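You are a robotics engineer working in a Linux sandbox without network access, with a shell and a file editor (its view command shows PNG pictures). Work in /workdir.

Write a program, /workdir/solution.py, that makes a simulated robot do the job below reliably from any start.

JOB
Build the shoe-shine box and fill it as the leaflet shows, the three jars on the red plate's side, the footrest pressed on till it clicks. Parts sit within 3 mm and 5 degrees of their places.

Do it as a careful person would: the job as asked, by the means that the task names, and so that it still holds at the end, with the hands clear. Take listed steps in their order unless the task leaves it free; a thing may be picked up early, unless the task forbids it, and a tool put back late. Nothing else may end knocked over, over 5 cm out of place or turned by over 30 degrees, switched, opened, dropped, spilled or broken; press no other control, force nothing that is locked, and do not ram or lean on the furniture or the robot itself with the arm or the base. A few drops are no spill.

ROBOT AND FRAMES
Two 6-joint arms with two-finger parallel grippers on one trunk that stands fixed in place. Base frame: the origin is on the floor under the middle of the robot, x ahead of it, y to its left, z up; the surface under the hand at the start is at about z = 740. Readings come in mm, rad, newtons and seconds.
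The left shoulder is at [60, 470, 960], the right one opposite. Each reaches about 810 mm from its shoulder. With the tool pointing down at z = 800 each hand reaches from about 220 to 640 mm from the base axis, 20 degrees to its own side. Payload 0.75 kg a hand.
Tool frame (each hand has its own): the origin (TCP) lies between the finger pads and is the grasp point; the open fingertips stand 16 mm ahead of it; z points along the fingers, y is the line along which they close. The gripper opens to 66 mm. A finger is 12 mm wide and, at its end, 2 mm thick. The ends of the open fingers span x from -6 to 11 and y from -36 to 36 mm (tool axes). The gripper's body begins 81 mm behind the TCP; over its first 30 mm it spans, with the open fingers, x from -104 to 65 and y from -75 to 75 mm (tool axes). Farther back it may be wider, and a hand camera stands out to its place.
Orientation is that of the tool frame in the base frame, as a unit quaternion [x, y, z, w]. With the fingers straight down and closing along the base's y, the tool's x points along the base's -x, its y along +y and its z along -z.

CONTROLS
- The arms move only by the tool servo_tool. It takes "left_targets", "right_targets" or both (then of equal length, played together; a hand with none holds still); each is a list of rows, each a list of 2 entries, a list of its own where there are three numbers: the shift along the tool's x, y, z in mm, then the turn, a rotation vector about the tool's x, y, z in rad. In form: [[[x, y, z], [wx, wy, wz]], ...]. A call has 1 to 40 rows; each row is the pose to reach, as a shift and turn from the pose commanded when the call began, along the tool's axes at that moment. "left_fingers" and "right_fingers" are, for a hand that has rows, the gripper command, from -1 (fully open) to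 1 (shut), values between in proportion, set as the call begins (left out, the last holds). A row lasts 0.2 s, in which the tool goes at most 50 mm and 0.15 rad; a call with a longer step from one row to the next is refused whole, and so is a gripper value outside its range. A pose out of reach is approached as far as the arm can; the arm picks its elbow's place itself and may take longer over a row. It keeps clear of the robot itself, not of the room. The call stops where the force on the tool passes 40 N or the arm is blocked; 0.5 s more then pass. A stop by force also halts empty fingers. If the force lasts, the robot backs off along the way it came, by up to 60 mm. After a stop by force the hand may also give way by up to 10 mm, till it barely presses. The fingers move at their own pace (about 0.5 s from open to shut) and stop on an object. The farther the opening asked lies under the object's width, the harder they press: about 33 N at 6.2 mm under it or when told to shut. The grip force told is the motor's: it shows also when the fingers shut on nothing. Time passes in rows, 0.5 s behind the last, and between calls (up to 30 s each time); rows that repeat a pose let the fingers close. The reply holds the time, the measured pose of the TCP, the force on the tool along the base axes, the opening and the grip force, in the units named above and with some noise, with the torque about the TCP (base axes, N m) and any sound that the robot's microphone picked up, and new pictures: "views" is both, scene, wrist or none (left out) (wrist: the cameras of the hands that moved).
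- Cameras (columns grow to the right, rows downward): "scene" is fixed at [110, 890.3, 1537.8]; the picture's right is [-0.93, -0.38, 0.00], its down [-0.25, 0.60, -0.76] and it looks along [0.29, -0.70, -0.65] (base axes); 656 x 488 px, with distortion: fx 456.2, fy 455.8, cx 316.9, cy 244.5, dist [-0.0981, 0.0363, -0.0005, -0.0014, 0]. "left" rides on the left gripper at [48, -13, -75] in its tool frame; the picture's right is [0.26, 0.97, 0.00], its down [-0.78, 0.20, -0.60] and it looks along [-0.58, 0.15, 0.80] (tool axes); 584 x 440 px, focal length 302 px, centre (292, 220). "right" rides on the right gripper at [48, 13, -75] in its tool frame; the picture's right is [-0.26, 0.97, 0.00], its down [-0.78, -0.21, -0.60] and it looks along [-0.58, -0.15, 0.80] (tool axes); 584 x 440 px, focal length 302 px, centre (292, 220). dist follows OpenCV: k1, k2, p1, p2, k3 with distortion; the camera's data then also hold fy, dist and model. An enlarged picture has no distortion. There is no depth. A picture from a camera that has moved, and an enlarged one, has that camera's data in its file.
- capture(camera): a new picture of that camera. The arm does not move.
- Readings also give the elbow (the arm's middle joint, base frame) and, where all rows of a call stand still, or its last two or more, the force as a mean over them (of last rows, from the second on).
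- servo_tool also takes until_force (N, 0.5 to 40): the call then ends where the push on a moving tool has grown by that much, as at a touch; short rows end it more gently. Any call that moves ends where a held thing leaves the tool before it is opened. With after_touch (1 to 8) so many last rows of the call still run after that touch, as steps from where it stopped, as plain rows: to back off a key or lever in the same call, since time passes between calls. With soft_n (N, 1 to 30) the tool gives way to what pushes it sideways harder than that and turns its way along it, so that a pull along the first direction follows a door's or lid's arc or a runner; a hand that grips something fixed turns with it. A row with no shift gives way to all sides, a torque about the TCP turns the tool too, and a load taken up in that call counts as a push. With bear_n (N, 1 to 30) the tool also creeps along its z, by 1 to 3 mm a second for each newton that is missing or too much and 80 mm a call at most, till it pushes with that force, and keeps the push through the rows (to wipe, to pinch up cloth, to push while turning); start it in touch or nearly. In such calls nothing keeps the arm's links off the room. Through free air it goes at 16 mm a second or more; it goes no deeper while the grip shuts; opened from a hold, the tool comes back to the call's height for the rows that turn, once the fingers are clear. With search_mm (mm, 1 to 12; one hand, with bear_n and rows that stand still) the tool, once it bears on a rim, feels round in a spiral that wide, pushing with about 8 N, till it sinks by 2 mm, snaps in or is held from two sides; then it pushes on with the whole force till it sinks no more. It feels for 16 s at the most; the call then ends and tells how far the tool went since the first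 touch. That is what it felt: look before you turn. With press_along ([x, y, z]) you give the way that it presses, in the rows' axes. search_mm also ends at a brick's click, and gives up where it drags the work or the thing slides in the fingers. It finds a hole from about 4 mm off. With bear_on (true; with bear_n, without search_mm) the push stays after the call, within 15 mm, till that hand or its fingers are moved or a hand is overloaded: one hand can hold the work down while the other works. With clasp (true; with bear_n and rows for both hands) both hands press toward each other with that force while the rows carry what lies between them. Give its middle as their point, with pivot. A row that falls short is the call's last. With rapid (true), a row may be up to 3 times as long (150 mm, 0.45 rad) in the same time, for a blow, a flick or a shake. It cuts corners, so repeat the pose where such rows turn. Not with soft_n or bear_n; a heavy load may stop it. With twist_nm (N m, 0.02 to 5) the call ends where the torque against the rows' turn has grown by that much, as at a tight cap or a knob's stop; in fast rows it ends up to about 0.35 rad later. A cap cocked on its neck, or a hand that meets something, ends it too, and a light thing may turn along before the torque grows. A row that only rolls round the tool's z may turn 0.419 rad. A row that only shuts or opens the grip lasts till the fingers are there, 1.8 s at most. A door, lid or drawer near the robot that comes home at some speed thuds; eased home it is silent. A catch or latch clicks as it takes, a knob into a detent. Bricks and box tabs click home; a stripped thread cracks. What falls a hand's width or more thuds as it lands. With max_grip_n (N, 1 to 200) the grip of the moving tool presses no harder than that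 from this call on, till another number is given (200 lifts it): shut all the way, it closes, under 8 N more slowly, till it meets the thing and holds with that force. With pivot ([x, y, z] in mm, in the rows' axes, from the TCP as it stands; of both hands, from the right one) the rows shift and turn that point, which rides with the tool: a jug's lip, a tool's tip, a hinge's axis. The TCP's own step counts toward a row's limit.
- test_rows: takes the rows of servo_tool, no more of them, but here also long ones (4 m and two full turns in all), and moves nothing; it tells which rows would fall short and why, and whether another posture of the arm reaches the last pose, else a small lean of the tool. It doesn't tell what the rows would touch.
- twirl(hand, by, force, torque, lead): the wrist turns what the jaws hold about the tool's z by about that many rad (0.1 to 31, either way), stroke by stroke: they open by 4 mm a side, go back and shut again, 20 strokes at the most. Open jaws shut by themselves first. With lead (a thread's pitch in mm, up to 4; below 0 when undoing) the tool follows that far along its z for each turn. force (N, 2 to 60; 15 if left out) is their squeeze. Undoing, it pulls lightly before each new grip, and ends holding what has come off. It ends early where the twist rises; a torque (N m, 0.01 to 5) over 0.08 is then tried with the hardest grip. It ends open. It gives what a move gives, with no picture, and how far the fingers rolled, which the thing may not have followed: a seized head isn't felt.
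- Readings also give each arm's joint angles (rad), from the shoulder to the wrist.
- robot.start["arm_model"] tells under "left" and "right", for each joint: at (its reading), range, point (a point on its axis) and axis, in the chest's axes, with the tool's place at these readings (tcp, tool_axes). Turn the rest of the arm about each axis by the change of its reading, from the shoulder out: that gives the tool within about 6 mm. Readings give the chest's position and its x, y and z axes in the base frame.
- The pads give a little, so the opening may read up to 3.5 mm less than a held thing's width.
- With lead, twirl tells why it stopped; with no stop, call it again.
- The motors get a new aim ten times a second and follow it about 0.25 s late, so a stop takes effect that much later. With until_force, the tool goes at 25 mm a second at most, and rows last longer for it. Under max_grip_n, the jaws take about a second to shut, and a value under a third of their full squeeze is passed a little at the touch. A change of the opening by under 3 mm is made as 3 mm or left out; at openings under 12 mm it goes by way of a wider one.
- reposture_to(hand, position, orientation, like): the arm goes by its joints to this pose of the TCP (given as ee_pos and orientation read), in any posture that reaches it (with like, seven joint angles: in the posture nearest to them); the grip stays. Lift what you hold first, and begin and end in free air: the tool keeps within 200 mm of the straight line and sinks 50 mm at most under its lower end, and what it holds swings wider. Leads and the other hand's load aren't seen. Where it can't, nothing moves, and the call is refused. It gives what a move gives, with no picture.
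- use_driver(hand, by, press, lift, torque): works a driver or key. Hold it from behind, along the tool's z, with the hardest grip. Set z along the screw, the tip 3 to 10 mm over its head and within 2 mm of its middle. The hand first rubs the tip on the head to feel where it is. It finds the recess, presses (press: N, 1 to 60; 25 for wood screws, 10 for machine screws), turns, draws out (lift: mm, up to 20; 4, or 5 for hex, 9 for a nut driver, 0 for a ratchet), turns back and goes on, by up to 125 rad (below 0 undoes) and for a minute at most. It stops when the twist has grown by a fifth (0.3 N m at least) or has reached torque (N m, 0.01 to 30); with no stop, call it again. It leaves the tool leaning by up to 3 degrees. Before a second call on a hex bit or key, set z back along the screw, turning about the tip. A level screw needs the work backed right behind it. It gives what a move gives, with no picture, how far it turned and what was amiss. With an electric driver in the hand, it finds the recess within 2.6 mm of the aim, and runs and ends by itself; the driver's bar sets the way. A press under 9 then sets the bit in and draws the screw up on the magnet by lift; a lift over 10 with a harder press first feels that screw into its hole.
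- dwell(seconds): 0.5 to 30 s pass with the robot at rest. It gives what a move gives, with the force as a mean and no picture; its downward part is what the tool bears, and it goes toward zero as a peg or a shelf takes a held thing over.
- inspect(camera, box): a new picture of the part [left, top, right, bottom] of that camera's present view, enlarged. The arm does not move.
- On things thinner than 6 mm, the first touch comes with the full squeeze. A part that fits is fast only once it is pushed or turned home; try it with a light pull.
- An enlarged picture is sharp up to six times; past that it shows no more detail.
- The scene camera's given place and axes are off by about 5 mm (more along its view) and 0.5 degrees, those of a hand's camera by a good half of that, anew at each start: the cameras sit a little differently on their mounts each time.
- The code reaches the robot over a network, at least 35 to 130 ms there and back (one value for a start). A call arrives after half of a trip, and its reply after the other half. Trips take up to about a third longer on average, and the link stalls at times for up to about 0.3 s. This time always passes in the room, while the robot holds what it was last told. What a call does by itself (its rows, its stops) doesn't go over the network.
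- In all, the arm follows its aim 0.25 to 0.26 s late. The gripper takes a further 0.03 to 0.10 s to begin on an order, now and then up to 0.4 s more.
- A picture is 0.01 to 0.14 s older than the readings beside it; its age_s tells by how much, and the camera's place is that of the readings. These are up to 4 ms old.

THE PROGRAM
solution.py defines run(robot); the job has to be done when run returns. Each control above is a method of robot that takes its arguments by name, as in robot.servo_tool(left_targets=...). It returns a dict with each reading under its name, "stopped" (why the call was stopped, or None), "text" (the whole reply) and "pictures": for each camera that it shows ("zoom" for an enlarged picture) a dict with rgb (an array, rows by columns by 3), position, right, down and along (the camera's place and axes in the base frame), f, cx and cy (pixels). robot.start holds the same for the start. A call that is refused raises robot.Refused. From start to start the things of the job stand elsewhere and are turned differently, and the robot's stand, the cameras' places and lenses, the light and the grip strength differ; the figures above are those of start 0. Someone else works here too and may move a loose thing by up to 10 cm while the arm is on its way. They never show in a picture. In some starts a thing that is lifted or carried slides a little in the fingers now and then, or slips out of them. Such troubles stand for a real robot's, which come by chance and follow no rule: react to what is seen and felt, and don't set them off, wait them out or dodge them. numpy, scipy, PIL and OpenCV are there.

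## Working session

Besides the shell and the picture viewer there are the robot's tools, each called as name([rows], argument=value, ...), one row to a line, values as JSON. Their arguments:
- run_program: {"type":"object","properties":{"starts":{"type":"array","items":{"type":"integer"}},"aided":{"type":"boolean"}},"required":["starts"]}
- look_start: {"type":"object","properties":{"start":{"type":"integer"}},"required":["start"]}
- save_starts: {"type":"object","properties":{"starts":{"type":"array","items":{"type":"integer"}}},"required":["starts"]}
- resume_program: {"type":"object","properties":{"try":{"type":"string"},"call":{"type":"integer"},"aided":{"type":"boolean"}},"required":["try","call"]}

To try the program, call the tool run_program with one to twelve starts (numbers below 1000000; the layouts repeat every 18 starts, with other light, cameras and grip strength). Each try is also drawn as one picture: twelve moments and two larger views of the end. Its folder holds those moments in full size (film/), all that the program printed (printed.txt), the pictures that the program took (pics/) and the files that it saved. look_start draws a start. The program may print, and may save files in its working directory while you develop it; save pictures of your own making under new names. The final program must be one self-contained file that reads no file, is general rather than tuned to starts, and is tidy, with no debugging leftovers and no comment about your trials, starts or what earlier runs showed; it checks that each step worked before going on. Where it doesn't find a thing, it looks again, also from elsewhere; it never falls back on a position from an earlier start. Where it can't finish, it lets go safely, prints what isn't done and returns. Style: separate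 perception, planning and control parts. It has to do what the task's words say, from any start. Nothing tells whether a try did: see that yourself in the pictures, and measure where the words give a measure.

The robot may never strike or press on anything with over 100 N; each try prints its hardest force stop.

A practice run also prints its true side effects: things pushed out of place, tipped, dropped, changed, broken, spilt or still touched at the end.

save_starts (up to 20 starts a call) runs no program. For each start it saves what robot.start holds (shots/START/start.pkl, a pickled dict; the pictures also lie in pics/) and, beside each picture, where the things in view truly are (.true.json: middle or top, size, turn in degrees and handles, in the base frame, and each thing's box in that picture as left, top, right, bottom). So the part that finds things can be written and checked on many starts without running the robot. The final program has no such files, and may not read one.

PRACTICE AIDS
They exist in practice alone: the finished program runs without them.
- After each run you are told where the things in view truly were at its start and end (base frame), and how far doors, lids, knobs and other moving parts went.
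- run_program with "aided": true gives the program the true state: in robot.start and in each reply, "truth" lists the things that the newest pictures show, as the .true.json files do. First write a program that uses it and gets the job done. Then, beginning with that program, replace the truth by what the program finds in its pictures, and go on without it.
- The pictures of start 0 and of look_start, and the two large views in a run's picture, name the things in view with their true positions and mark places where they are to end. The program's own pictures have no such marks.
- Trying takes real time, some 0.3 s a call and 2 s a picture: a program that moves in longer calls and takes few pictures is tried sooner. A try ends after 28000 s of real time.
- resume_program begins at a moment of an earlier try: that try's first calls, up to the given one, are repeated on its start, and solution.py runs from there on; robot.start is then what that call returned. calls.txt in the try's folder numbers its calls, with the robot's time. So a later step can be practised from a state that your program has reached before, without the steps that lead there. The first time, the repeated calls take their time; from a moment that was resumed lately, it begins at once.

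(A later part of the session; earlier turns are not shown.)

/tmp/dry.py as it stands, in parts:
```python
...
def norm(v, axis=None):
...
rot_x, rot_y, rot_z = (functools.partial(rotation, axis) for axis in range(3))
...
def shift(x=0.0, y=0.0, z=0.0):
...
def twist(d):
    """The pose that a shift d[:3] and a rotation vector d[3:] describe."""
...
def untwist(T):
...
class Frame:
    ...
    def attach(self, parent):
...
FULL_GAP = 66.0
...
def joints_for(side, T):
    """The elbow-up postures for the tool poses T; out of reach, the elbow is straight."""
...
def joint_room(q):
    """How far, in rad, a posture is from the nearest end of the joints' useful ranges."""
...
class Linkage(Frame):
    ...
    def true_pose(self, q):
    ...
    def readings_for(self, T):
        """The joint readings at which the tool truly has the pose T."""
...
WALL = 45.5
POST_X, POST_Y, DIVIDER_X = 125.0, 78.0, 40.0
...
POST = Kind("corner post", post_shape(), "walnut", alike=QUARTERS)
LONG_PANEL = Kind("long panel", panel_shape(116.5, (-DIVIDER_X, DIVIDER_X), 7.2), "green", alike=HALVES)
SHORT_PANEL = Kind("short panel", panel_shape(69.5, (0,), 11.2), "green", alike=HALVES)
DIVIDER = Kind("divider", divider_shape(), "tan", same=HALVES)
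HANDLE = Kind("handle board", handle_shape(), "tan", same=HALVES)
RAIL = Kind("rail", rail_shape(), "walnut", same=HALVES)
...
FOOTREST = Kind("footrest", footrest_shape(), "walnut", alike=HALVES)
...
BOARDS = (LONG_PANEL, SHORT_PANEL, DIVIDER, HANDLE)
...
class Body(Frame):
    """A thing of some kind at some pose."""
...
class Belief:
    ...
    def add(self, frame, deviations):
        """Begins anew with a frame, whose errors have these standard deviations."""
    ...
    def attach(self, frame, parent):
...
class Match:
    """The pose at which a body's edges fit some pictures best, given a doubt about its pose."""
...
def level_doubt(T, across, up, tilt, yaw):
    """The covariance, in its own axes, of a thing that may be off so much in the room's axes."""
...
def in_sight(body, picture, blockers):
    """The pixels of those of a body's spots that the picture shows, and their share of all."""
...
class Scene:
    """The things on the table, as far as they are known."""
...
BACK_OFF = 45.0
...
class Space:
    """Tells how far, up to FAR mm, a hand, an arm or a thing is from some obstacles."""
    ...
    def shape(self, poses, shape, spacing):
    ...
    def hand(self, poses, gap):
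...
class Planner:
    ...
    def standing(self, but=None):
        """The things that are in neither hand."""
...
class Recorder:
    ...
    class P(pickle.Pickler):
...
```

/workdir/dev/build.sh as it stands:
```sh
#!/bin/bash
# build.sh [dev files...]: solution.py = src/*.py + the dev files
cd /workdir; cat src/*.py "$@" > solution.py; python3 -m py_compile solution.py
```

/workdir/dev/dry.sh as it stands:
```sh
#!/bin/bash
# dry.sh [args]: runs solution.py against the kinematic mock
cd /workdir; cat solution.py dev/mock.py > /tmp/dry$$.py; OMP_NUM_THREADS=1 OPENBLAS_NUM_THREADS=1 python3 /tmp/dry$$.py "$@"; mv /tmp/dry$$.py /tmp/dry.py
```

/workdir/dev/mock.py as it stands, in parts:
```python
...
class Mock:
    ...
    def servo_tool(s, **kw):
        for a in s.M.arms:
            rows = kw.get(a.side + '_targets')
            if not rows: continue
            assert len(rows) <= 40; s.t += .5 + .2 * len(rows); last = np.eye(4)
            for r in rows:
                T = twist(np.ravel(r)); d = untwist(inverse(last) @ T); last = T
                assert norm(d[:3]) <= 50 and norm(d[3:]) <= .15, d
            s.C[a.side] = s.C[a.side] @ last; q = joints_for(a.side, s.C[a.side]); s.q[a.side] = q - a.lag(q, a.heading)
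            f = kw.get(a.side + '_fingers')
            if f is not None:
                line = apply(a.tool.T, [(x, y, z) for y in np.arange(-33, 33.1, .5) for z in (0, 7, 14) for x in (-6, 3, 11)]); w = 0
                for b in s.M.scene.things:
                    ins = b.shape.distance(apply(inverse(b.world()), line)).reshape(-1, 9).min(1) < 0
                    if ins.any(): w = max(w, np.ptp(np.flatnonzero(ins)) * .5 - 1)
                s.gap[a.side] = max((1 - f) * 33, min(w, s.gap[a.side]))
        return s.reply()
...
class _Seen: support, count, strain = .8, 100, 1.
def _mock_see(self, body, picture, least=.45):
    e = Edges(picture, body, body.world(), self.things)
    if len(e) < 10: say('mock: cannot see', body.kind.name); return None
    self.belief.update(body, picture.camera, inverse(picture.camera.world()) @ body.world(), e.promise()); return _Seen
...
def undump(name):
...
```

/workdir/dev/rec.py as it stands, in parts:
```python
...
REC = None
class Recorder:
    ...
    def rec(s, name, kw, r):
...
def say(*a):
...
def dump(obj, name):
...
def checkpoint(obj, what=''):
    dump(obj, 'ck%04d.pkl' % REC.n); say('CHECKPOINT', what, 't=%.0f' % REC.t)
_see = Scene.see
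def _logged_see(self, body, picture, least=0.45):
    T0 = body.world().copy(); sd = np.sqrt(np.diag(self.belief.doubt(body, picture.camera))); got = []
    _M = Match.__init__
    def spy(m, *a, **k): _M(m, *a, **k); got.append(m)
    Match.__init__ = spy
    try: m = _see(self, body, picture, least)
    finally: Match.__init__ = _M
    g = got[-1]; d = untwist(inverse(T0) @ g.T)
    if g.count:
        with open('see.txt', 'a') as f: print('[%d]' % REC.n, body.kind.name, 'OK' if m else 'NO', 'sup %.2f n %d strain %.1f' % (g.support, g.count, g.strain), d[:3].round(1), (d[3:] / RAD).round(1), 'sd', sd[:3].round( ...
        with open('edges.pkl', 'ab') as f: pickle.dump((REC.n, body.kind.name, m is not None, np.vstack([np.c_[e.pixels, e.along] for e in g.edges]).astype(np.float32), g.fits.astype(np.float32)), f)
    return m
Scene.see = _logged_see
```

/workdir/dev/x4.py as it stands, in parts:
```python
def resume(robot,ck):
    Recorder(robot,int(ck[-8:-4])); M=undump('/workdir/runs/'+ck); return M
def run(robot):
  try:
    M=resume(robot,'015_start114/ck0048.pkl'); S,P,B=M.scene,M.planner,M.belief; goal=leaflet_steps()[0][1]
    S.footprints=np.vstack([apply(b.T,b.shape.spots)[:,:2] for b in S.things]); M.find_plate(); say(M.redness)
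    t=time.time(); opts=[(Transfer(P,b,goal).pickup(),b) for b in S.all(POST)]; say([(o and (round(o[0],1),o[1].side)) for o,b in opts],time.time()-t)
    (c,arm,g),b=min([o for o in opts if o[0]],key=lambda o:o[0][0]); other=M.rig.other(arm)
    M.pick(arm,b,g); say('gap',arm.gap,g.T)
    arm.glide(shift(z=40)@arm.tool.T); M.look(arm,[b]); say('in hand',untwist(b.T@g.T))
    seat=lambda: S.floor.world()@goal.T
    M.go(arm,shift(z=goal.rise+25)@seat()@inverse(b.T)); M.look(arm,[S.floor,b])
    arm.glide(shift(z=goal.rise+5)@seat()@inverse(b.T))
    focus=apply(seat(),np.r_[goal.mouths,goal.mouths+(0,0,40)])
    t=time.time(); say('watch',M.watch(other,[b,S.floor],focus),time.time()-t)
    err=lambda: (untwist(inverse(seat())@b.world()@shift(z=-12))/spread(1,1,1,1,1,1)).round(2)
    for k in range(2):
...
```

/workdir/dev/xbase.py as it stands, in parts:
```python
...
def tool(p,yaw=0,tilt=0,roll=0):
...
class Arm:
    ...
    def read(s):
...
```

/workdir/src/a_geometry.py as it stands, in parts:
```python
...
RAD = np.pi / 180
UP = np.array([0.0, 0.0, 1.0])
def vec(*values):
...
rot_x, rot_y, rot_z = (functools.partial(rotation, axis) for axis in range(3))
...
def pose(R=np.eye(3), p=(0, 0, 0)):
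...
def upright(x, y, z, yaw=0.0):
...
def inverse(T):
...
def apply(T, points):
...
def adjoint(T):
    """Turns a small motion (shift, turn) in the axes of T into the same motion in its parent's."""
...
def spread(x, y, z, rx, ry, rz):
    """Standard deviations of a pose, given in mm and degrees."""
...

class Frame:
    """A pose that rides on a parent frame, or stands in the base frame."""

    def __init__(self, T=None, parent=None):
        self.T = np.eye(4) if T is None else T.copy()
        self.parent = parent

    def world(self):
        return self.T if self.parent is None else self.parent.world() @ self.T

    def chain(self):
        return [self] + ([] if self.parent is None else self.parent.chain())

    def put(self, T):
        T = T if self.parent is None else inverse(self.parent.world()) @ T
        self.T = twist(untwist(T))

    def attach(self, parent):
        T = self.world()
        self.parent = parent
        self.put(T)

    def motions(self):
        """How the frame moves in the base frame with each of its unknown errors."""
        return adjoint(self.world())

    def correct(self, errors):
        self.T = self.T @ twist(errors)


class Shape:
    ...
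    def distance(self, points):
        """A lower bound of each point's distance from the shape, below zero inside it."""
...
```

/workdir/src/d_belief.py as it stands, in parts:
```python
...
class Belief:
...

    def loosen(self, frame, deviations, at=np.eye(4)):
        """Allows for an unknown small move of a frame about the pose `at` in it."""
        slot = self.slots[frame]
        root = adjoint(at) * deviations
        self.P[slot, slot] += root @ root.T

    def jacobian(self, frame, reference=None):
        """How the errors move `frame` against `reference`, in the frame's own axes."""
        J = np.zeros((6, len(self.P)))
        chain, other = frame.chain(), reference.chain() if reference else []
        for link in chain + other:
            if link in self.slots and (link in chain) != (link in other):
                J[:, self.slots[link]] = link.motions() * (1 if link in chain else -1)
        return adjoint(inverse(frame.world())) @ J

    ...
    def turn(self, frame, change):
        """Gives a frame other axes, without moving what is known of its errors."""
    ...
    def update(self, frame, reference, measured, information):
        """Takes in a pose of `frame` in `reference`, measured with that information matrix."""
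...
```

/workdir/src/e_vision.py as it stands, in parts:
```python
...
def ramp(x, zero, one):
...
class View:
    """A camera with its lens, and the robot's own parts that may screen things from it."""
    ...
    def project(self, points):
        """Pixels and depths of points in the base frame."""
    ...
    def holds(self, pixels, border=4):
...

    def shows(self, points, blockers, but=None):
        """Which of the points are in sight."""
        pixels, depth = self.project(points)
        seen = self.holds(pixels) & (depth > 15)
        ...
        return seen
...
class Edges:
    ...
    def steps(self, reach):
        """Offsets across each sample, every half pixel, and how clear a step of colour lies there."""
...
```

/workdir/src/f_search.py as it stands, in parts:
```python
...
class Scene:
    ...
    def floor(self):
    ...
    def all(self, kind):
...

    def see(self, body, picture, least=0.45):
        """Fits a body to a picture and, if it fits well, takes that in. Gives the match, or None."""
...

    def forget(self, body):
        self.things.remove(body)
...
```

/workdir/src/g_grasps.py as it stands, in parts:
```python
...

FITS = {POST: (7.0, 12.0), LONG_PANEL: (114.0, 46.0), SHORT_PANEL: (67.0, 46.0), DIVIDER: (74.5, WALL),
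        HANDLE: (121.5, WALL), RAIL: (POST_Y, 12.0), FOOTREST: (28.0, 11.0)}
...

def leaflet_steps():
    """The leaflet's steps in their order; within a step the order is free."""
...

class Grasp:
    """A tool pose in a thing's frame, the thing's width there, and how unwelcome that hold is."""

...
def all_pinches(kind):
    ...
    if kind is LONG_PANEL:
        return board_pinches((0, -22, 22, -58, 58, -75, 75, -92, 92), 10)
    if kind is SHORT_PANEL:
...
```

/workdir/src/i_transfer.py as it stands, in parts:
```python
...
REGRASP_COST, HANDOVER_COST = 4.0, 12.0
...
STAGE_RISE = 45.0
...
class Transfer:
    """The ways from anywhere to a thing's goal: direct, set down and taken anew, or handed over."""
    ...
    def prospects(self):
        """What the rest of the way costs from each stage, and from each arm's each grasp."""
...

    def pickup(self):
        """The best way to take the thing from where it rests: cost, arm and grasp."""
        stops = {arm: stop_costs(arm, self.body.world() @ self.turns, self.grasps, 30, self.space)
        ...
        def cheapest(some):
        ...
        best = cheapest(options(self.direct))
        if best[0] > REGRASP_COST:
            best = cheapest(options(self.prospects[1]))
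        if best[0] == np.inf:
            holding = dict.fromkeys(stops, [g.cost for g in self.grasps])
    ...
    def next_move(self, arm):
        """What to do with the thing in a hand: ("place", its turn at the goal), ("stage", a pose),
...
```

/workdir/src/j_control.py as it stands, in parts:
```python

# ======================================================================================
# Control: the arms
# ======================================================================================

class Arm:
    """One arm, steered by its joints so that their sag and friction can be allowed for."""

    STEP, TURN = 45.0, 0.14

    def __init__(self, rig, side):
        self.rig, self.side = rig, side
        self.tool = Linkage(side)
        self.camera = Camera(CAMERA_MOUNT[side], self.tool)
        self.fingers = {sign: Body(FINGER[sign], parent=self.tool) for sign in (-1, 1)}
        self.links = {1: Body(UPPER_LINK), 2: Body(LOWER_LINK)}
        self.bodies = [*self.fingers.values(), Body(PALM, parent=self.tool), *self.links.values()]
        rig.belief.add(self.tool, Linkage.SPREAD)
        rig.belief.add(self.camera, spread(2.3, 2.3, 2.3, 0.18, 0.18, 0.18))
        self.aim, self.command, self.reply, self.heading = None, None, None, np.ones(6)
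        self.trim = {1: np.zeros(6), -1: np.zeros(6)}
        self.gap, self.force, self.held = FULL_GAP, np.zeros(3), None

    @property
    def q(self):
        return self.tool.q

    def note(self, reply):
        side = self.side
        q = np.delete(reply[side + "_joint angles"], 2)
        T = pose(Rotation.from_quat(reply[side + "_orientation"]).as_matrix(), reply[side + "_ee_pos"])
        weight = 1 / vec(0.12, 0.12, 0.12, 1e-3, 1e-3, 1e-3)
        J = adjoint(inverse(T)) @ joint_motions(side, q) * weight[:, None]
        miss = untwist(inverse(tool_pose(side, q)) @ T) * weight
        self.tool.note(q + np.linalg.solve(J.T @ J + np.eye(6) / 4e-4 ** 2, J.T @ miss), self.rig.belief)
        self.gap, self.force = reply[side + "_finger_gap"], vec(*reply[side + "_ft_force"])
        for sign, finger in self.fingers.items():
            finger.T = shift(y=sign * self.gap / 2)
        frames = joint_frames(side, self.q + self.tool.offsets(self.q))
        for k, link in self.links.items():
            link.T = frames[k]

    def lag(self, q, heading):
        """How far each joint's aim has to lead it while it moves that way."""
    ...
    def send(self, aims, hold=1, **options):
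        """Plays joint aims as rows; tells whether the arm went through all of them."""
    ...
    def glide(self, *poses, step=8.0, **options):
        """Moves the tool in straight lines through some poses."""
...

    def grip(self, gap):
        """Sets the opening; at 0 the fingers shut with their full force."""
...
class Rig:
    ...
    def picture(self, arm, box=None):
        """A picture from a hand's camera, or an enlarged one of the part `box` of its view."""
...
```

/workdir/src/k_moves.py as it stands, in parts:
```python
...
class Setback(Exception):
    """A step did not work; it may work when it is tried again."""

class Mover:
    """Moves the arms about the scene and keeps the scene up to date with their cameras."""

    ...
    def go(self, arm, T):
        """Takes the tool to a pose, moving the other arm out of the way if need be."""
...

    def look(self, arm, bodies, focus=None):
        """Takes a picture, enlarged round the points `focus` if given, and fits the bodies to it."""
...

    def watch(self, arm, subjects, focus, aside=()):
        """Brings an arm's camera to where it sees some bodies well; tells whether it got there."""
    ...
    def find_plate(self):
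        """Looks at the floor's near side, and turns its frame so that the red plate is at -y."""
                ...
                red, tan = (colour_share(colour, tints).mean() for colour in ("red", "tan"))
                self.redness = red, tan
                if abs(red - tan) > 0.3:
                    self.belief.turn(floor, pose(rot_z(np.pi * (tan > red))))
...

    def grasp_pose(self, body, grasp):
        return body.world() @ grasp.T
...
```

View /workdir/dev/v/a.png

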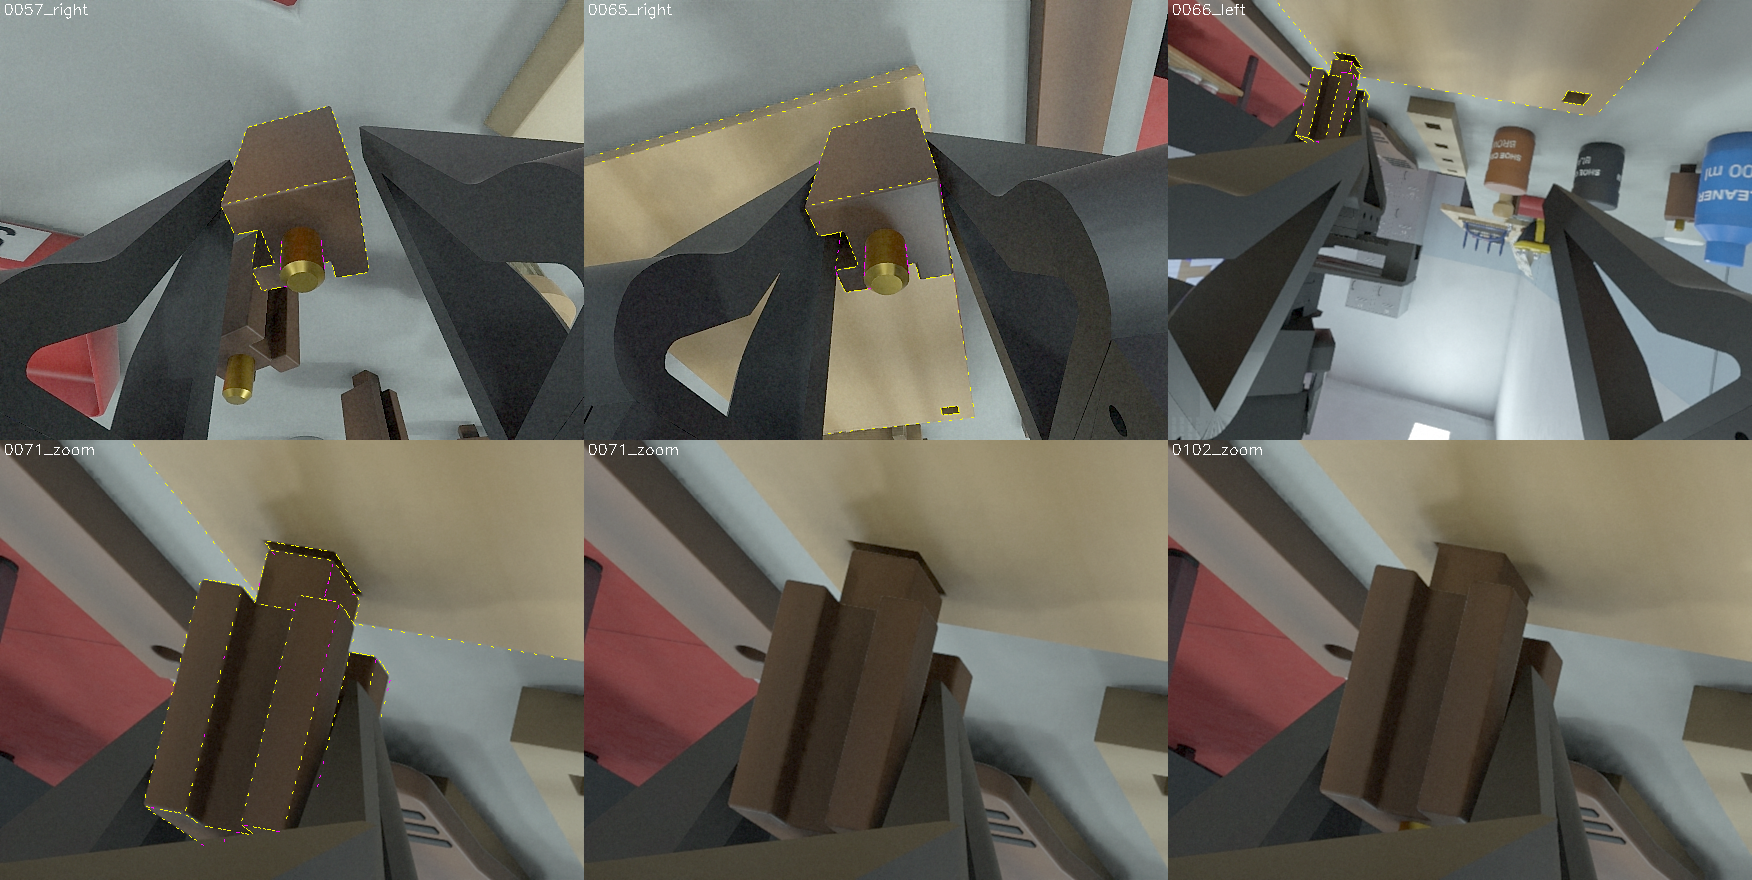

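```bash
cd /workdir && cat dev/t2.py dev/off.py dev/p1.py dev/x3.py; ls runs
```

```text
exec(open('/workdir/dev/off.py').read())
import os
NAMES={'corner post':POST,'long green panel':LONG_PANEL,'short green panel':SHORT_PANEL,'slotted divider':DIVIDER,'brown rail':RAIL,'box floor':FLOOR,'handle board':HANDLE,'black cream jar':BLACK_JAR,'brown cream jar':BROWN_JAR,'white cream jar':WHITE_JAR}
def survey(start,run=13):
    L=load(run,start); rig=Rig(Fake(L[0]['r'])); S=Scene(rig.belief); pics=[]; floor=None
    for arm in rig.arms:
        mine=[]
        for n,e in L.items():
            if e['call']!='capture' or e['kw']['camera']!=arm.side: continue
            rig.note(e['state']); p=Picture(data(e),arm.camera,[*arm.fingers.values(),*rig.other(arm).bodies]); p.n=n
            if not mine:
                arm.camera.grey=table_tint([p])
                for f in arm.fingers.values(): S.see(f,p)
            if floor is None:
                floor=(S.find(FLOOR,1,[p],rests_of(FLOOR),least=.45)+[None])[0]
            else: S.see(floor,p,.5)
            p.keep(rig.belief); pics.append(p); mine.append(p)
        g=table_tint(mine)
        for p in mine: p.camera.grey=g; p.__dict__.pop('exposure',0)
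    return rig,S,pics
if __name__=='__main__':
  for start in map(int,sys.argv[1:]):
    t0=time.time(); rig,S,pics=survey(start); t1=time.time(); line=[]
    only=os.environ.get('ONLY')
    for kind,number in KIT.items():
        if kind is FLOOR: continue
        S.debug=[]; S.find_missing({kind:number},pics)
        sc=sorted(S.debug,key=lambda g:-g.score); got=[g for g in sc if g.body in S.things]; rest=[g for g in sc if g.body not in S.things and all(norm(g.body.T[:3,3]-h.body.T[:3,3])>25 for h in got)]
        if not only or kind.name[:4] in only: line.append('%s %s|%s'%(kind.name[:4],','.join('%d'%(100*g.score) for g in got),'%d'%(100*rest[0].score) if rest else ''))
    err=[]; off=S.all(FLOOR)[0].T[:2,3]-[t for t in truth(start) if t['name']=='box floor'][0]['centre'][:2]
    for t in truth(start):
        d=min([norm(apply(b.world(),b.shape.middle)[:2]-off-t['centre'][:2]) for b in S.all(NAMES[t['name']])]+[999]); err.append(d)
        if d>8: line.append('!!%s %d'%(t['name'],d))
    print(start,'%.0f+%.0fs'%(t1-t0,time.time()-t1),'off',off.round(),'err %.1f'%np.median(err),'; '.join(line),flush=True)
    sheet([draw(p,S.things,S.things,.6,str(p.n)) for p in pics],4,'s%d'%start)
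# offline helpers on top of the real code
import glob,json,pickle,sys,time
exec(compile(''.join(open(f).read() for f in sorted(glob.glob('/workdir/src/*.py'))),'/tmp/all.py','exec'))
open('/tmp/all.py','w').write(''.join(open(f).read() for f in sorted(glob.glob('/workdir/src/*.py'))))
np.set_printoptions(suppress=True,linewidth=200,precision=2)
def load(run,start=None):
    d=glob.glob(f'/workdir/runs/{run:03d}_*'+('' if start is None else f't{start}'))[0]; out={}; last=None
    for l in open(d+'/log.jsonl'):
        e=json.loads(l); e['dir']=d
        if 'left_ee_pos' in e['r']: last=e['r']
        e['state']=last; out[e['n']]=e
    return out
def data(e):
    cam=list(e['r']['pics'])[0]; p=dict(e['r']['pics'][cam]); p['rgb']=cv2.imread(f"{e['dir']}/p{e['n']:04d}_{cam}.png")[:,:,::-1]; return p
def draw(pic,bodies,blockers,k=1,text='',gain=1.3):
    im=(255*(pic.smooth.clip(0,255)/255.)**(1/gain)).astype(np.uint8)[:,:,::-1].copy()
    if k!=1: im=cv2.resize(im,None,fx=k,fy=k,interpolation=cv2.INTER_CUBIC)
    for b in bodies:
        E=Edges(pic,b,b.world(),blockers)
        if not len(E): continue
        o,c=E.nearest(2)
        for u,t,a,w in zip(E.pixels,E.along,o,c):
            p,q=[tuple((((u+s*1.2*t+.5)*k-.5)*16).round().astype(int)) for s in(-1,1)]
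            cv2.line(im,p,q,(0,255,255) if abs(a)<1 and w>.3 else (255,0,255),1,cv2.LINE_8,4)
    cv2.putText(im,text,(3,14),0,0.5,(255,255,255)); return im
def sheet(ims,cols=3,name='a'):
    h=max(i.shape[0] for i in ims); w=max(i.shape[1] for i in ims); W=np.zeros((h*((len(ims)+cols-1)//cols),w*cols,3),np.uint8)
    for k,i in enumerate(ims): W[h*(k//cols):h*(k//cols)+i.shape[0],w*(k%cols):w*(k%cols)+i.shape[1]]=i
    cv2.imwrite(f'/workdir/dev/v/{name}.png',W)
def truth(start):
    seen={}
    for c in ['scene','left','right']:
        for t in json.load(open(f'/workdir/shots/{start%18}/pics/000_{c}.true.json'))['things']: seen[(t['name'],tuple(t['centre']))]=t
    return list(seen.values())
class Fake:
    Refused=Exception
    def __init__(s,r): s.start=r
exec(open('/workdir/dev/rec.py').read().split('def checkpoint')[0])
exec(open('/workdir/dev/off.py').read())
# goal feasibility in all layouts
st=pickle.load(open('shots/0/start.pkl','rb'))
for k in KIT:
    if k not in(FLOOR,LEAFLET,HOLDER): print(k.name,len(grasps_of(k)),end='; ')
print()
for lay in map(int,sys.argv[1:]):
    rig=Rig(Fake(st)); S=Scene(rig.belief); P=Planner(rig,S); t0=time.time()
    t=[t for t in truth(lay) if t['name']=='box floor'][0]; F=Body(FLOOR,upright(*t['centre'][:2],760,t['yaw']*RAD)); S.things.append(F); line=[]
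    for step in leaflet_steps():
        for g in step:
            b=Body(g.kind,g.T,F); c=P.final_costs(b,g); c=[min(v) for v in c.values()]; k=int(np.argmin(c))
            line.append('--' if c[k]>99 else 'LR'[k]+'%.0f'%min(c[k],9)); S.things.append(b)
        line.append('|')
    print('%2d'%lay,t['centre'][:2],t['yaw'],' '.join(line),'%.0fs'%(time.time()-t0),flush=True)
def run(robot):
    try:
        M=Mover(Recorder(robot)); pics=M.survey(); S=M.scene
        say('red',S.redness,[(b.kind.name,b.world()[:3,3].round().tolist(),round(yaw_of(b.world())/RAD)) for b in S.things])
        checkpoint(M,'surveyed'); dump((M,pics),'survey.pkl')
        print({k.name:n-len(S.all(k)) for k,n in KIT.items() if n!=len(S.all(k))},np.round(S.redness,2))
    except Exception: traceback.print_exc()
002_start1
003_start15
004_start0
005_start12
006_start17
007_start17
008_start17
009_start17
010_start12
011_start12
011_start17
012_start12
012_start17
012_start3
012_start5
012_start7
012_start9
013_start100
013_start101
013_start102
013_start103
013_start104
013_start105
013_start106
013_start107
013_start108
013_start109
013_start110
013_start111
014_start100
015_start114
015_start117
016_start114
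017_start114
```

```bash
cd /workdir && python3 - <<'E'
import re
# ---- goals and box
s=open('src/g_grasps.py').read()
old=s[s.index("FITS = {"):s.index("def leaflet_steps")]
new='''FITS = {POST: (None, 7.0, 12.0), LONG_PANEL: (POST, 114.0, 46.0), SHORT_PANEL: (POST, 67.0, 46.0),
        DIVIDER: (LONG_PANEL, 74.5, WALL), HANDLE: (SHORT_PANEL, 121.5, WALL), RAIL: (POST, POST_Y, 12.0),
        FOOTREST: (HANDLE, 28.0, 11.0)}


class Goal:
    """A place in the box, in the floor's frame.

    A part meets its mates at two mouths along its x, and goes into them by `rise` mm.
    """

    def __init__(self, kind, x, y, z, yaw=0):
        self.kind, self.T, self.body = kind, upright(x, y, z, yaw * RAD), None
        self.mate, self.span, self.rise = FITS.get(kind, (None, 20.0, WALL))
        self.ends = vec((-self.span, 0, kind.shape.low[2]), (self.span, 0, kind.shape.low[2]))
        self.mouths = self.ends + self.rise * UP


'''
s=s.replace(old,new)
s=s.replace('''class Grasp:
''','''class Box:
    """The box, as far as it is built."""

    def __init__(self, scene):
        self.scene, self.steps = scene, leaflet_steps()
        self.goals = [goal for step in self.steps for goal in step]

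    def loose(self, kind):
        return [body for body in self.scene.all(kind) if all(goal.body is not body for goal in self.goals)]

    def mates(self, goal):
        """The filled goals whose parts take a goal's two ends; none if that is the floor."""
        filled = [g for g in self.goals if g.kind is goal.mate and g.body is not None]
        return [min(filled, key=lambda g: g.kind.shape.distance(apply(inverse(g.T), [mouth])))
                for mouth in apply(goal.T, goal.mouths) if filled]

    def seat(self, goal):
        """A goal's pose in the base frame, as its mates really stand."""
        off = np.zeros((2, 3))
        for k, mate in enumerate(self.mates(goal)):
            off[k] = apply(inverse(goal.T) @ mate.body.T @ inverse(mate.T) @ goal.T, goal.mouths[k]) - goal.mouths[k]
        x, y, _ = off.mean(0)
        return self.scene.floor.world() @ goal.T @ upright(x, y, 0, (off[1, 1] - off[0, 1]) / (2 * goal.span))

    def misfit(self, goal, body):
        """How far each end of a body is from its place, in the goal's axes."""
        return apply(inverse(self.seat(goal)) @ body.world(), goal.ends) - goal.ends


class Grasp:
''')
open('src/g_grasps.py','w').write(s)

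s=open('src/d_belief.py').read()
old=s[s.index("    def loosen("):s.index("    def jacobian(")]
new='''    def loosen(self, frame, covariance):
        """Allows for an unknown small move of a frame."""
        self.P[self.slots[frame], self.slots[frame]] += covariance

'''
s=s.replace(old,new)
open('src/d_belief.py','w').write(s)

s=open('src/a_geometry.py').read()
s=s.replace('''class Frame:
''','''def leeway(*deviations, at=np.eye(4)):
    """The covariance of a pose that may be off by so many mm and degrees at the pose `at` in it."""
    root = adjoint(at) * spread(*deviations)
    return root @ root.T


class Frame:
''')
open('src/a_geometry.py','w').write(s)

s=open('src/f_search.py').read()
old=s[s.index("    def see(self"):s.index("    def forget(self")]
new='''    def see(self, body, picture, least=0.45, slack=None):
        """Fits a body to a picture and, if it fits well, takes that in. Gives the match, or None.

        `slack` is the covariance of a move that the body may have made unnoticed.
        """
        doubt = self.belief.doubt(body, picture.camera)
        match, moved = Match(body, [picture], doubt, self.things), False
        if slack is not None:
            other = Match(body, [picture], doubt + slack, self.things)
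            moved = other.support > match.support + (0.04 if match.strain < 4 else -0.02)
            match = other if moved else match
        if match.support < least or match.count < 10 or match.strain > 6:
            return None
        if moved:
            self.belief.loosen(body, slack)
        self.belief.update(body, picture.camera, inverse(picture.camera.world()) @ match.T, match.information)
        return match

    def check_turn(self, body, picture):
        """Turns a body to the one of its look-alike turns that fits best; tells whether it stayed."""
        doubt = self.belief.doubt(body, picture.camera) + leeway(0.5, 0.5, 0.5, 0.5, 0.5, 0.5)
        turns = pose(rot_z(body.kind.alike))
        matches = [Match(body, [picture], doubt, self.things, body.world() @ turn) for turn in turns]
        best = np.argmax([m.support + 0.03 * (k == 0) for k, m in enumerate(matches)])
        self.belief.turn(body, turns[best])
        return best == 0

'''
s=s.replace(old,new)
open('src/f_search.py','w').write(s)
E
grep -n "tell(\|loosen(" src/*.py
```

```text
src/d_belief.py:40:    def loosen(self, frame, covariance):
src/d_belief.py:85:    def tell(self, frame, reference, measured, deviations, at=np.eye(4)):
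src/f_search.py:154:            self.belief.loosen(body, slack)
src/k_moves.py:149:        self.belief.loosen(body, spread(0.7, 1.5, 0.7, 1.5, 1.5, 2.5), grasp.T)
```

```bash
cd /workdir && python3 - <<'E'
s=open('src/k_moves.py').read()
old=s[s.index("    def look(self"):s.index("    def watch(self")]
new='''    def slack(self, body):
        """The covariance of a move that a body may have made since it was last seen."""
        if body is self.scene.floor:
            return leeway(4, 4, 0.1, 0.05, 0.05, 1.5)
        if body.parent is self.scene.floor:
            return leeway(1.5, 1.5, 1.5, 1.5, 1.5, 1.5)
        if body.parent is not None:
            return leeway(4, 1, 4, 2, 5, 2, at=inverse(body.T))
        return level_doubt(body.T, 6, 0.5, 0.5, 6)

    def look(self, arm, bodies, focus=None):
        """Takes a picture, enlarged round the points `focus` if given, and fits the bodies to it.

        Gives the picture and those of the bodies that it showed.
        """
        picture = self.rig.picture(arm, None if focus is None else View(arm.camera, []).frame(focus))
        return picture, [body for body in bodies
                         if self.scene.see(body, picture, slack=self.slack(body) if focus is None else None)]

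'''
s=s.replace(old,new)
s=s[:s.index("    def grasp_pose(")]
s=s.replace("                self.redness = red, tan\n","")
s+='''    def reaches(self, arm, T):
        posture = arm.tool.readings_for(T)
        return joint_room(posture) > 0 and Space(self.planner.standing()).arm(arm, posture[None])[0] > 8

    def close_in(self, arm, body, grasp):
        """Brings the open fingers round a thing, looking at it again and again on the way."""
        arm.grip(grasp.opening)
        for back in (2.2 * BACK_OFF, BACK_OFF):
            stop = body.world() @ grasp.T @ shift(z=-back)
            if back > BACK_OFF and not self.reaches(arm, stop):
                continue
            self.go(arm, stop)
            picture, seen = self.look(arm, [body])
            if not seen and (back == BACK_OFF or in_sight(body, picture, self.scene.things)[1] > 0.3):
                raise Lost(body)
            if seen and norm((inverse(stop) @ body.world() @ grasp.T)[:2, 3]) > 12:
                raise Setback(f"the {body.kind.name} has moved")
        if len(body.kind.alike) > 1 and not self.scene.check_turn(body, picture):
            raise Setback(f"the {body.kind.name} is turned otherwise")
        arm.glide(body.world() @ grasp.T @ shift(z=-BACK_OFF / 2))
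        arm.glide(body.world() @ grasp.T, step=5)
        self.look(arm, [body])
        for _ in range(3):
            if norm((inverse(arm.tool.T) @ body.world() @ grasp.T)[:3, 3]) > 1.5:
                arm.glide(body.world() @ grasp.T)

    def take(self, arm, body, grasp):
        """Takes hold of a thing, which may be in the other hand."""
        self.close_in(arm, body, grasp)
        arm.grip(0)
        if abs(arm.gap - grasp.width + 1.5) > 5:
            self.withdraw(arm, grasp.opening)
            raise Lost(body)
        self.belief.attach(body, arm.tool)
        self.belief.loosen(body, leeway(0.7, 1.5, 0.7, 1.5, 1.5, 2.5, at=grasp.T))
        arm.held = body

    def check_hold(self, arm):
        """Makes sure that the thing is still in the hand, and how."""
        body = arm.held
        if arm.gap < 2 or not self.look(arm, [body])[1]:
            raise Lost(body)

    def pick(self, arm, body, grasp):
        self.take(arm, body, grasp)
        arm.glide(shift(z=40) @ arm.tool.T, free=False)
        self.check_hold(arm)

    def withdraw(self, arm, opening):
        arm.grip(min(opening, FULL_GAP))
        arm.glide(arm.tool.T @ shift(z=-BACK_OFF), free=False)

    def let_go(self, arm, support):
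        """Leaves the held thing on its support (None: the table) and draws the hand back."""
        body, arm.held = arm.held, None
        arm.relax()
        self.belief.attach(body, support)
        self.belief.loosen(body, leeway(0.7, 0.7, 0.5, 1, 1, 1))
        self.withdraw(arm, arm.gap + 14)

    def set_down(self, arm, place, rise):
        """Lowers the held thing until it rests at a pose given in the floor's frame."""
        body, floor = arm.held, self.scene.floor

        def tool_at(height):
            return shift(z=height) @ floor.world() @ place @ inverse(body.T)

        self.go(arm, tool_at(rise + 10))
        self.look(arm, [floor])
        self.check_hold(arm)
        arm.glide(tool_at(rise + 3), tool_at(6), step=5, free=False)
        for depth in (3, 6, 9):
            arm.glide(tool_at(-depth), step=3, free=False)
            height = (arm.tool.T - tool_at(0))[2, 3]
            if height > 2.5 - depth:
                break
        if height > 5:
            arm.glide(tool_at(rise + 10), free=False)
            raise Setback(f"the {body.kind.name} does not go down")

    def hand_over(self, giver, grasp, meeting):
        body = giver.held
        self.go(giver, meeting)
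        self.check_hold(giver)
        self.take(self.rig.other(giver), body, grasp)
        giver.held = None
        self.withdraw(giver, giver.gap + 14)
        self.check_hold(self.rig.other(giver))
'''
s=s.replace('''class Mover:
''','''class Lost(Setback):
    """A thing is not where it was taken to be."""

    def __init__(self, body):
        super().__init__(f"the {body.kind.name} is not where it was")
        self.body = body


class Mover:
''')
open('src/k_moves.py','w').write(s)

s=open('src/e_vision.py').read()
s=s.replace('''    def shows(self, points, blockers, but=None):''','''    def frame(self, points):
        """The part of the view to enlarge for some points, or None if the whole does as well."""
        pixels, depth = self.project(points)
        pixels = pixels[self.holds(pixels) & (depth > 15)]
        if not len(pixels):
            return None
        share = max(0.25, ((np.ptp(pixels, axis=0) + 50 * self.focal / depth.mean()) / self.size).max())
        half = share * self.size / 2
        middle = np.clip((pixels.min(0) + pixels.max(0)) / 2, half, self.size - half)
        return np.r_[middle - half, middle + half].round().astype(int).tolist() if share < 0.75 else None

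    def shows(self, points, blockers, but=None):''')
open('src/e_vision.py','w').write(s)

s=open('src/j_control.py').read()
s=s.replace('''    def grip(self, gap):''','''    def relax(self):
        """Takes the aim back to where the arm is, so that it presses on nothing."""
        self.send([self.q + self.lag(self.q, 0 * self.heading)])

    def grip(self, gap):''')
open('src/j_control.py','w').write(s)

s=open('src/i_transfer.py').read()
s=s.replace('''    def pickup(self):
        """The best way to take the thing from where it rests: cost, arm and grasp."""''','''    def pickup(self, direct_only):
        """The best way to take the thing from where it rests: cost, arm and grasp."""''')
s=s.replace('''        if best[0] > REGRASP_COST:
            best = cheapest(options(self.prospects[1]))
''','''        if direct_only:
            return best
        best = cheapest(options(self.prospects[1]))
''')
open('src/i_transfer.py','w').write(s)

open('src/l_fitting.py','w').write('''

# ======================================================================================
# Control: fitting a part
# ======================================================================================

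class Fitting:
    """Lowers a held part into its mates, one end ahead; where it catches, it lifts and tries anew."""

    DIP = 3.5

    def __init__(self, mover, box, arm, goal):
        self.mover, self.box, self.arm, self.goal = mover, box, arm, goal
        self.body, self.other = arm.held, mover.rig.other(arm)
        self.mates = list(dict.fromkeys(mate.body for mate in box.mates(goal)))
        self.involved = [box.scene.floor, *self.mates, self.body]
        self.dip = self.DIP if goal.kind in BOARDS else 0.0
        self.lead = -1 if inverse(self.body.T)[0, 3] > 0 else 1
        self.dither, self.watched = np.zeros(3), False

    def heights(self):
        return self.box.misfit(self.goal, self.body)[:, 2]

    def tool_at(self, level):
        """The tool's pose that holds the part's middle so high over its seat."""
        depth = self.goal.rise - level
        dip = self.lead * self.dip * ramp(depth, 22, 8)
        x, y, skew = self.dither
        x -= 0.4 * dip * (self.heights().min() > self.goal.rise - 1.5)
        part = upright(x, y, level, skew / max(self.goal.span, 20)) @ pose(rot_y(dip / self.goal.span))
        return self.box.seat(self.goal) @ part @ inverse(self.body.T)

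    def focus(self, end):
        return apply(self.box.seat(self.goal), self.goal.mouths[end] + vec((0, 0, -12), (0, 0, 15)))

    def watch(self):
        """Brings the other hand's camera to where it sees the two mouths."""
        last = self.tool_at(0)
        aside = [Body(b.kind, T @ b.T) for T in (last, last @ shift(z=-BACK_OFF)) for b in self.arm.bodies[:3]]
        self.watched = self.mover.watch(self.other, self.involved, np.r_[self.focus(0), self.focus(1)], aside)

    def look(self, closely=False):
        self.mover.belief.loosen(self.body, leeway(0.3, 0.1, 0.3, 0.2, 1.0, 0.2, at=inverse(self.body.T)))
        for mate in self.mates:
            self.mover.belief.loosen(mate, leeway(0.3, 0.3, 0.1, 0.3, 0.3, 0.3))
        self.mover.look(self.arm, self.involved)
        if self.watched:
            self.mover.look(self.other, self.involved)
            for end in (0, 1) if closely else ():
                self.mover.look(self.other, self.involved, self.focus(end))

    def approach(self):
        for mate in self.mates:
            self.mover.belief.add(mate, spread(0.7, 0.7, 0.2, 0.7, 0.7, 0.7))
        self.mover.go(self.arm, self.tool_at(self.goal.rise + self.dip + 12))
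        self.mover.check_hold(self.arm)
        self.mover.look(self.arm, self.involved[:-1])
        self.arm.glide(self.tool_at(self.goal.rise + self.dip + 4), step=4)
        if self.mates:
            self.watch()
            self.look(closely=True)

    def lower(self):
        """Works the part down to its seat; tells whether it got there."""
        caught, rng = 0, np.random.default_rng(0)
        while caught < 16:
            before = self.heights()
            entering = before.max() > self.goal.rise - 5
            target = max(before.mean() - (6.5 if entering else 10), -3.5)
            self.arm.glide(self.tool_at(target), step=2, free=False)
            if self.mates and (entering or target < 0):
                self.look()
            heights = self.heights()
            say(self.goal.kind.name, 'target %.1f' % target, self.box.misfit(self.goal, self.body).ravel(), self.arm.force, 'hand', (untwist(self.body.T)/spread(1,1,1,1,1,1)).round(1))
            if heights.max() < 1.2:
                return True
            if before.max() - heights.max() > 2:
                continue
            caught += 1
            if heights.min() < self.goal.rise - 1.5:
                self.lead = 1 if heights[1] < heights[0] else -1
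            self.dither = rng.normal(size=3) * min(0.12 * caught, 0.9)
            self.arm.glide(self.tool_at(heights.max() + 3 - self.dip * (heights.min() < self.goal.rise - 1.5) * entering), step=3, free=False)
            if caught % 3 == 0:
                if not self.watched:
                    self.watch()
                self.look(closely=True)
        return False
''')

open('src/m_job.py','w').write('''

# ======================================================================================
# The job
# ======================================================================================

class Builder(Mover):
    def __init__(self, robot):
        super().__init__(robot)
        self.box, self.transfer = Box(self.scene), None

    def choose(self, goals):
        """The cheapest start on one of some goals: its transfer, arm and grasp."""
        kinds = dict.fromkeys(goal.kind for goal in goals)
        for kind in kinds:
            transfers = [Transfer(self.planner, body, goal) for goal in goals if goal.kind is kind
                         for body in self.box.loose(kind)]
            options = [(*transfer.pickup(True), transfer) for transfer in transfers]
            for goal in goals:
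                if min((option[0] for option in options), default=0) > REGRASP_COST:
                    options += [(*transfer.pickup(False), transfer) for transfer in transfers if transfer.goal is goal]
                if any(option[0] < np.inf for option in options):
                    return min(options, key=lambda option: option[0])[1:]
        raise Setback(f"there is no way to take the {goals[0].kind.name}")

    def place(self, arm, goal, turn):
        body = arm.held
        if goal.kind.round:
            self.set_down(arm, goal.T @ turn, goal.rise)
        else:
            self.belief.turn(body, inverse(turn))
            fitting = Fitting(self, self.box, arm, goal)
            fitting.approach()
            if not fitting.lower():
                raise Setback(f"the {body.kind.name} does not go in")
        self.let_go(arm, self.scene.floor)
        goal.body = body
        self.look(arm, [self.scene.floor, body])

    def advance(self, goals):
        """Makes one move toward filling one of some goals."""
        arm = next((arm for arm in self.arms if arm.held is not None), None)
        if arm is None:
            arm, grasp, self.transfer = self.choose(goals)
            say('pick', self.transfer.body.kind.name, arm.side, untwist(grasp.T))
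            return self.pick(arm, self.transfer.body, grasp)
        body, goal = arm.held, self.transfer.goal
        move, detail = Transfer(self.planner, body, goal).next_move(arm)
        say(move)
        if move == "place":
            self.place(arm, goal, detail)
        elif move == "stage":
            self.set_down(arm, inverse(self.scene.floor.world()) @ detail, STAGE_RISE)
            self.let_go(arm, None)
        elif move == "hand over":
            self.hand_over(arm, *detail)
        else:
            raise Setback(f"there is no way on with the {body.kind.name}")
''')
open('dev/x5.py','w').write('''
def resume(robot,ck):
    Recorder(robot,int(ck[-8:-4])); M=undump('/workdir/runs/'+ck); return M
def loop(M,last):
    for step in M.box.steps[:last]:
        while todo:=[g for g in step if g.body is None]:
            t=time.process_time(); M.advance(todo)
            if len(todo)>len([g for g in step if g.body is None]):
                g=M.transfer.goal; checkpoint(M,g.kind.name+str((untwist(inverse(g.T)@g.body.T)/spread(1,1,1,1,1,1)).round(1))+' cpu %.0f'%time.process_time())
def run(robot):
  try:
    M=resume(robot,'015_start114/ck0048.pkl'); S=M.scene; M.__class__=Builder; M.box=Box(S)
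    S.footprints=np.vstack([apply(b.T,b.shape.spots)[:,:2] for b in S.things]); M.find_plate()
    loop(M,int(os.environ.get('LAST',3)))
  except Exception: traceback.print_exc()
''')
s=open('dev/rec.py').read()
old=s[s.index("_see = Scene.see"):]
new='''_see = Scene.see
def _logged_see(self, body, picture, least=0.45, slack=None):
    T0 = body.world().copy(); sd = np.sqrt(np.diag(self.belief.doubt(body, picture.camera))); got = []
    _M = Match.__init__
    def spy(m, *a, **k): _M(m, *a, **k); got.append(m)
    Match.__init__ = spy
    try: m = _see(self, body, picture, least, slack)
    finally: Match.__init__ = _M
    g = m or max(got, key=lambda g: g.support); d = untwist(inverse(T0) @ g.T)
    if g.count:
        with open('see.txt', 'a') as f: print('[%d]' % REC.n, body.kind.name, 'NO' if not m else 'OK' if m is got[0] else 'MOVED', '/'.join('%.2f' % g.support for g in got), 'n %d s %.1f' % (g.count, g.strain), d[:3].round(1), (d[3:] / RAD).round(1), 'sd', sd[:3].round(1), (sd[3:] / RAD).round(1), file=f)
        with open('edges.pkl', 'ab') as f: pickle.dump((REC.n, body.kind.name, m is not None, np.vstack([np.c_[e.pixels, e.along] for e in g.edges]).astype(np.float32), g.fits.astype(np.float32)), f)
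    return m
Scene.see = _logged_see
'''
s=s.replace(old,new); open('dev/rec.py','w').write(s)
s=open('dev/mock.py').read()
s=s.replace("def _mock_see(self, body, picture, least=.45):","Scene.check_turn = lambda *a: True\ndef _mock_see(self, body, picture, least=.45, slack=None):").replace("say('mock: cannot see', body.kind.name); ","")
open('dev/mock.py','w').write(s)
E
dev/build.sh dev/rec.py dev/x5.py && time LAST=9 dev/dry.sh 2>&1 | grep -v target | cut -c1-150 | tail -70
```

```text
Traceback (most recent call last):
  File "/tmp/dry3972.py", line 2234, in run
    loop(M,int(os.environ.get('LAST',3)))
    ~~~~^^^^^^^^^^^^^^^^^^^^^^^^^^^^^^^^^
  File "/tmp/dry3972.py", line 2227, in loop
    t=time.process_time(); M.advance(todo)
                           ~~~~~~~~~^^^^^^
  File "/tmp/dry3972.py", line 2145, in advance
    arm, grasp, self.transfer = self.choose(goals)
                                ~~~~~~~~~~~^^^^^^^
  File "/tmp/dry3972.py", line 2125, in choose
    raise Setback(f"there is no way to take the {goals[0].kind.name}")
Setback: there is no way to take the long panel
[48] pick corner post right [ 0.    0.   26.    2.22 -2.22  0.  ]
[59] place
[70] CHECKPOINT corner post[ 3.4  4.9  9.4  1.3 -0.7 -0.3] cpu 3 t=25
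[70] pick corner post right [ 0.    0.   26.    0.    2.62  0.  ]
[81] place
[92] CHECKPOINT corner post[ 2.7 -5.4 12.1 -1.2 -0.9 -0.1] cpu 5 t=50
[92] pick corner post right [ 0.    0.   26.   -2.08  2.08  0.27]
[103] stage
[113] pick corner post left [ 0.    0.   26.    3.11  0.    0.41]
[123] place
[135] CHECKPOINT corner post[ 1.9  6.   4.9  1.  -0.6  0.1] cpu 13 t=114
[135] pick corner post right [ 0.    0.   26.   -1.93  1.93  0.52]
[146] stage
[156] pick corner post left [ 0.    0.   26.    0.    3.14  0.  ]
[168] place
[179] CHECKPOINT corner post[-4.5  3.7  9.5  0.5  1.3 -0.2] cpu 18 t=173
[179] pick long panel left [92.    0.   33.   -0.   -2.88 -0.  ]
[190] stage
[200] pick long panel left [ 0.    0.   33.    0.    3.14  0.  ]
[211] place
[240] CHECKPOINT long panel[ 3.9  7.   8.1  1.  -0.9 -0.7] cpu 27 t=241

real	0m31.628s
user	0m29.338s
sys	0m0.609s
```

```bash
cd /workdir && python3 - <<'E'
s=open('dev/mock.py').read()
old=s[s.index("            for r in rows:"):s.index("            f = kw.get")]
new='''            for r in rows:
                T = twist(np.ravel(r)); d = untwist(inverse(last) @ T); last = T
                assert norm(d[:3]) <= 50 and norm(d[3:]) <= .15, d
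                aim = joints_for(a.side, s.C[a.side] @ T); s.q[a.side] = np.clip(s.q[a.side], aim - a.lag(aim, np.ones(6)), aim - a.lag(aim, -np.ones(6)))
                h = a.held
                if h is not None and getattr(s.M, 'transfer', None):
                    F = s.M.scene.floor.world(); g = s.M.transfer.goal; W = a.tool.true_pose(s.q[a.side]) @ h.T; L = inverse(F @ g.T) @ W
                    if norm(L[:2, 3]) < 8 and L[2, 3] < 0: s.q[a.side] = a.tool.readings_for(shift(z=-L[2, 3]) @ a.tool.true_pose(s.q[a.side]))
            s.C[a.side] = s.C[a.side] @ last
'''
s=s.replace(old,new); open('dev/mock.py','w').write(s)
s=open('src/g_grasps.py').read()
s=s.replace("-92, 92), 10)","-92, 92, -104, 104), 10)"); open('src/g_grasps.py','w').write(s)
E
dev/build.sh dev/rec.py dev/x5.py && time LAST=9 dev/dry.sh 2>&1 | grep -v target | cut -c1-150 | tail -70
```

```text
Traceback (most recent call last):
  File "/tmp/dry4000.py", line 2234, in run
    loop(M,int(os.environ.get('LAST',3)))
    ~~~~^^^^^^^^^^^^^^^^^^^^^^^^^^^^^^^^^
  File "/tmp/dry4000.py", line 2227, in loop
    t=time.process_time(); M.advance(todo)
                           ~~~~~~~~~^^^^^^
  File "/tmp/dry4000.py", line 2145, in advance
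    arm, grasp, self.transfer = self.choose(goals)
                                ~~~~~~~~~~~^^^^^^^
  File "/tmp/dry4000.py", line 2125, in choose
    raise Setback(f"there is no way to take the {goals[0].kind.name}")
Setback: there is no way to take the long panel
[48] pick corner post right [ 0.    0.   26.    2.22 -2.22  0.  ]
[59] place
[70] CHECKPOINT corner post[-0.1  0.1 -0.   0.   0.   0. ] cpu 3 t=25
[70] pick corner post right [ 0.    0.   26.    0.    2.62  0.  ]
[81] place
[92] CHECKPOINT corner post[ 0.1  0.1 -0.   0.  -0.   0. ] cpu 4 t=50
[92] pick corner post right [ 0.    0.   26.   -2.08  2.08  0.27]
[103] stage
[113] pick corner post left [ 0.    0.   26.    3.11  0.    0.41]
[123] place
[135] CHECKPOINT corner post[-0. -0. -0.  0. -0. -0.] cpu 13 t=115
[135] pick corner post right [ 0.    0.   26.   -1.93  1.93  0.52]
[146] stage
[156] pick corner post left [ 0.    0.   26.   -2.08 -2.08 -0.27]
[166] place
[177] CHECKPOINT corner post[-0.2 -0.1 -0.   0.   0.   0. ] cpu 19 t=179
[177] pick long panel left [92.    0.   33.   -0.   -2.88 -0.  ]
[188] place
[217] CHECKPOINT long panel[ 0.1 -0.  -0.  -0.   0.  -0.1] cpu 25 t=220

real	0m29.160s
user	0m27.476s
sys	0m0.537s
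```

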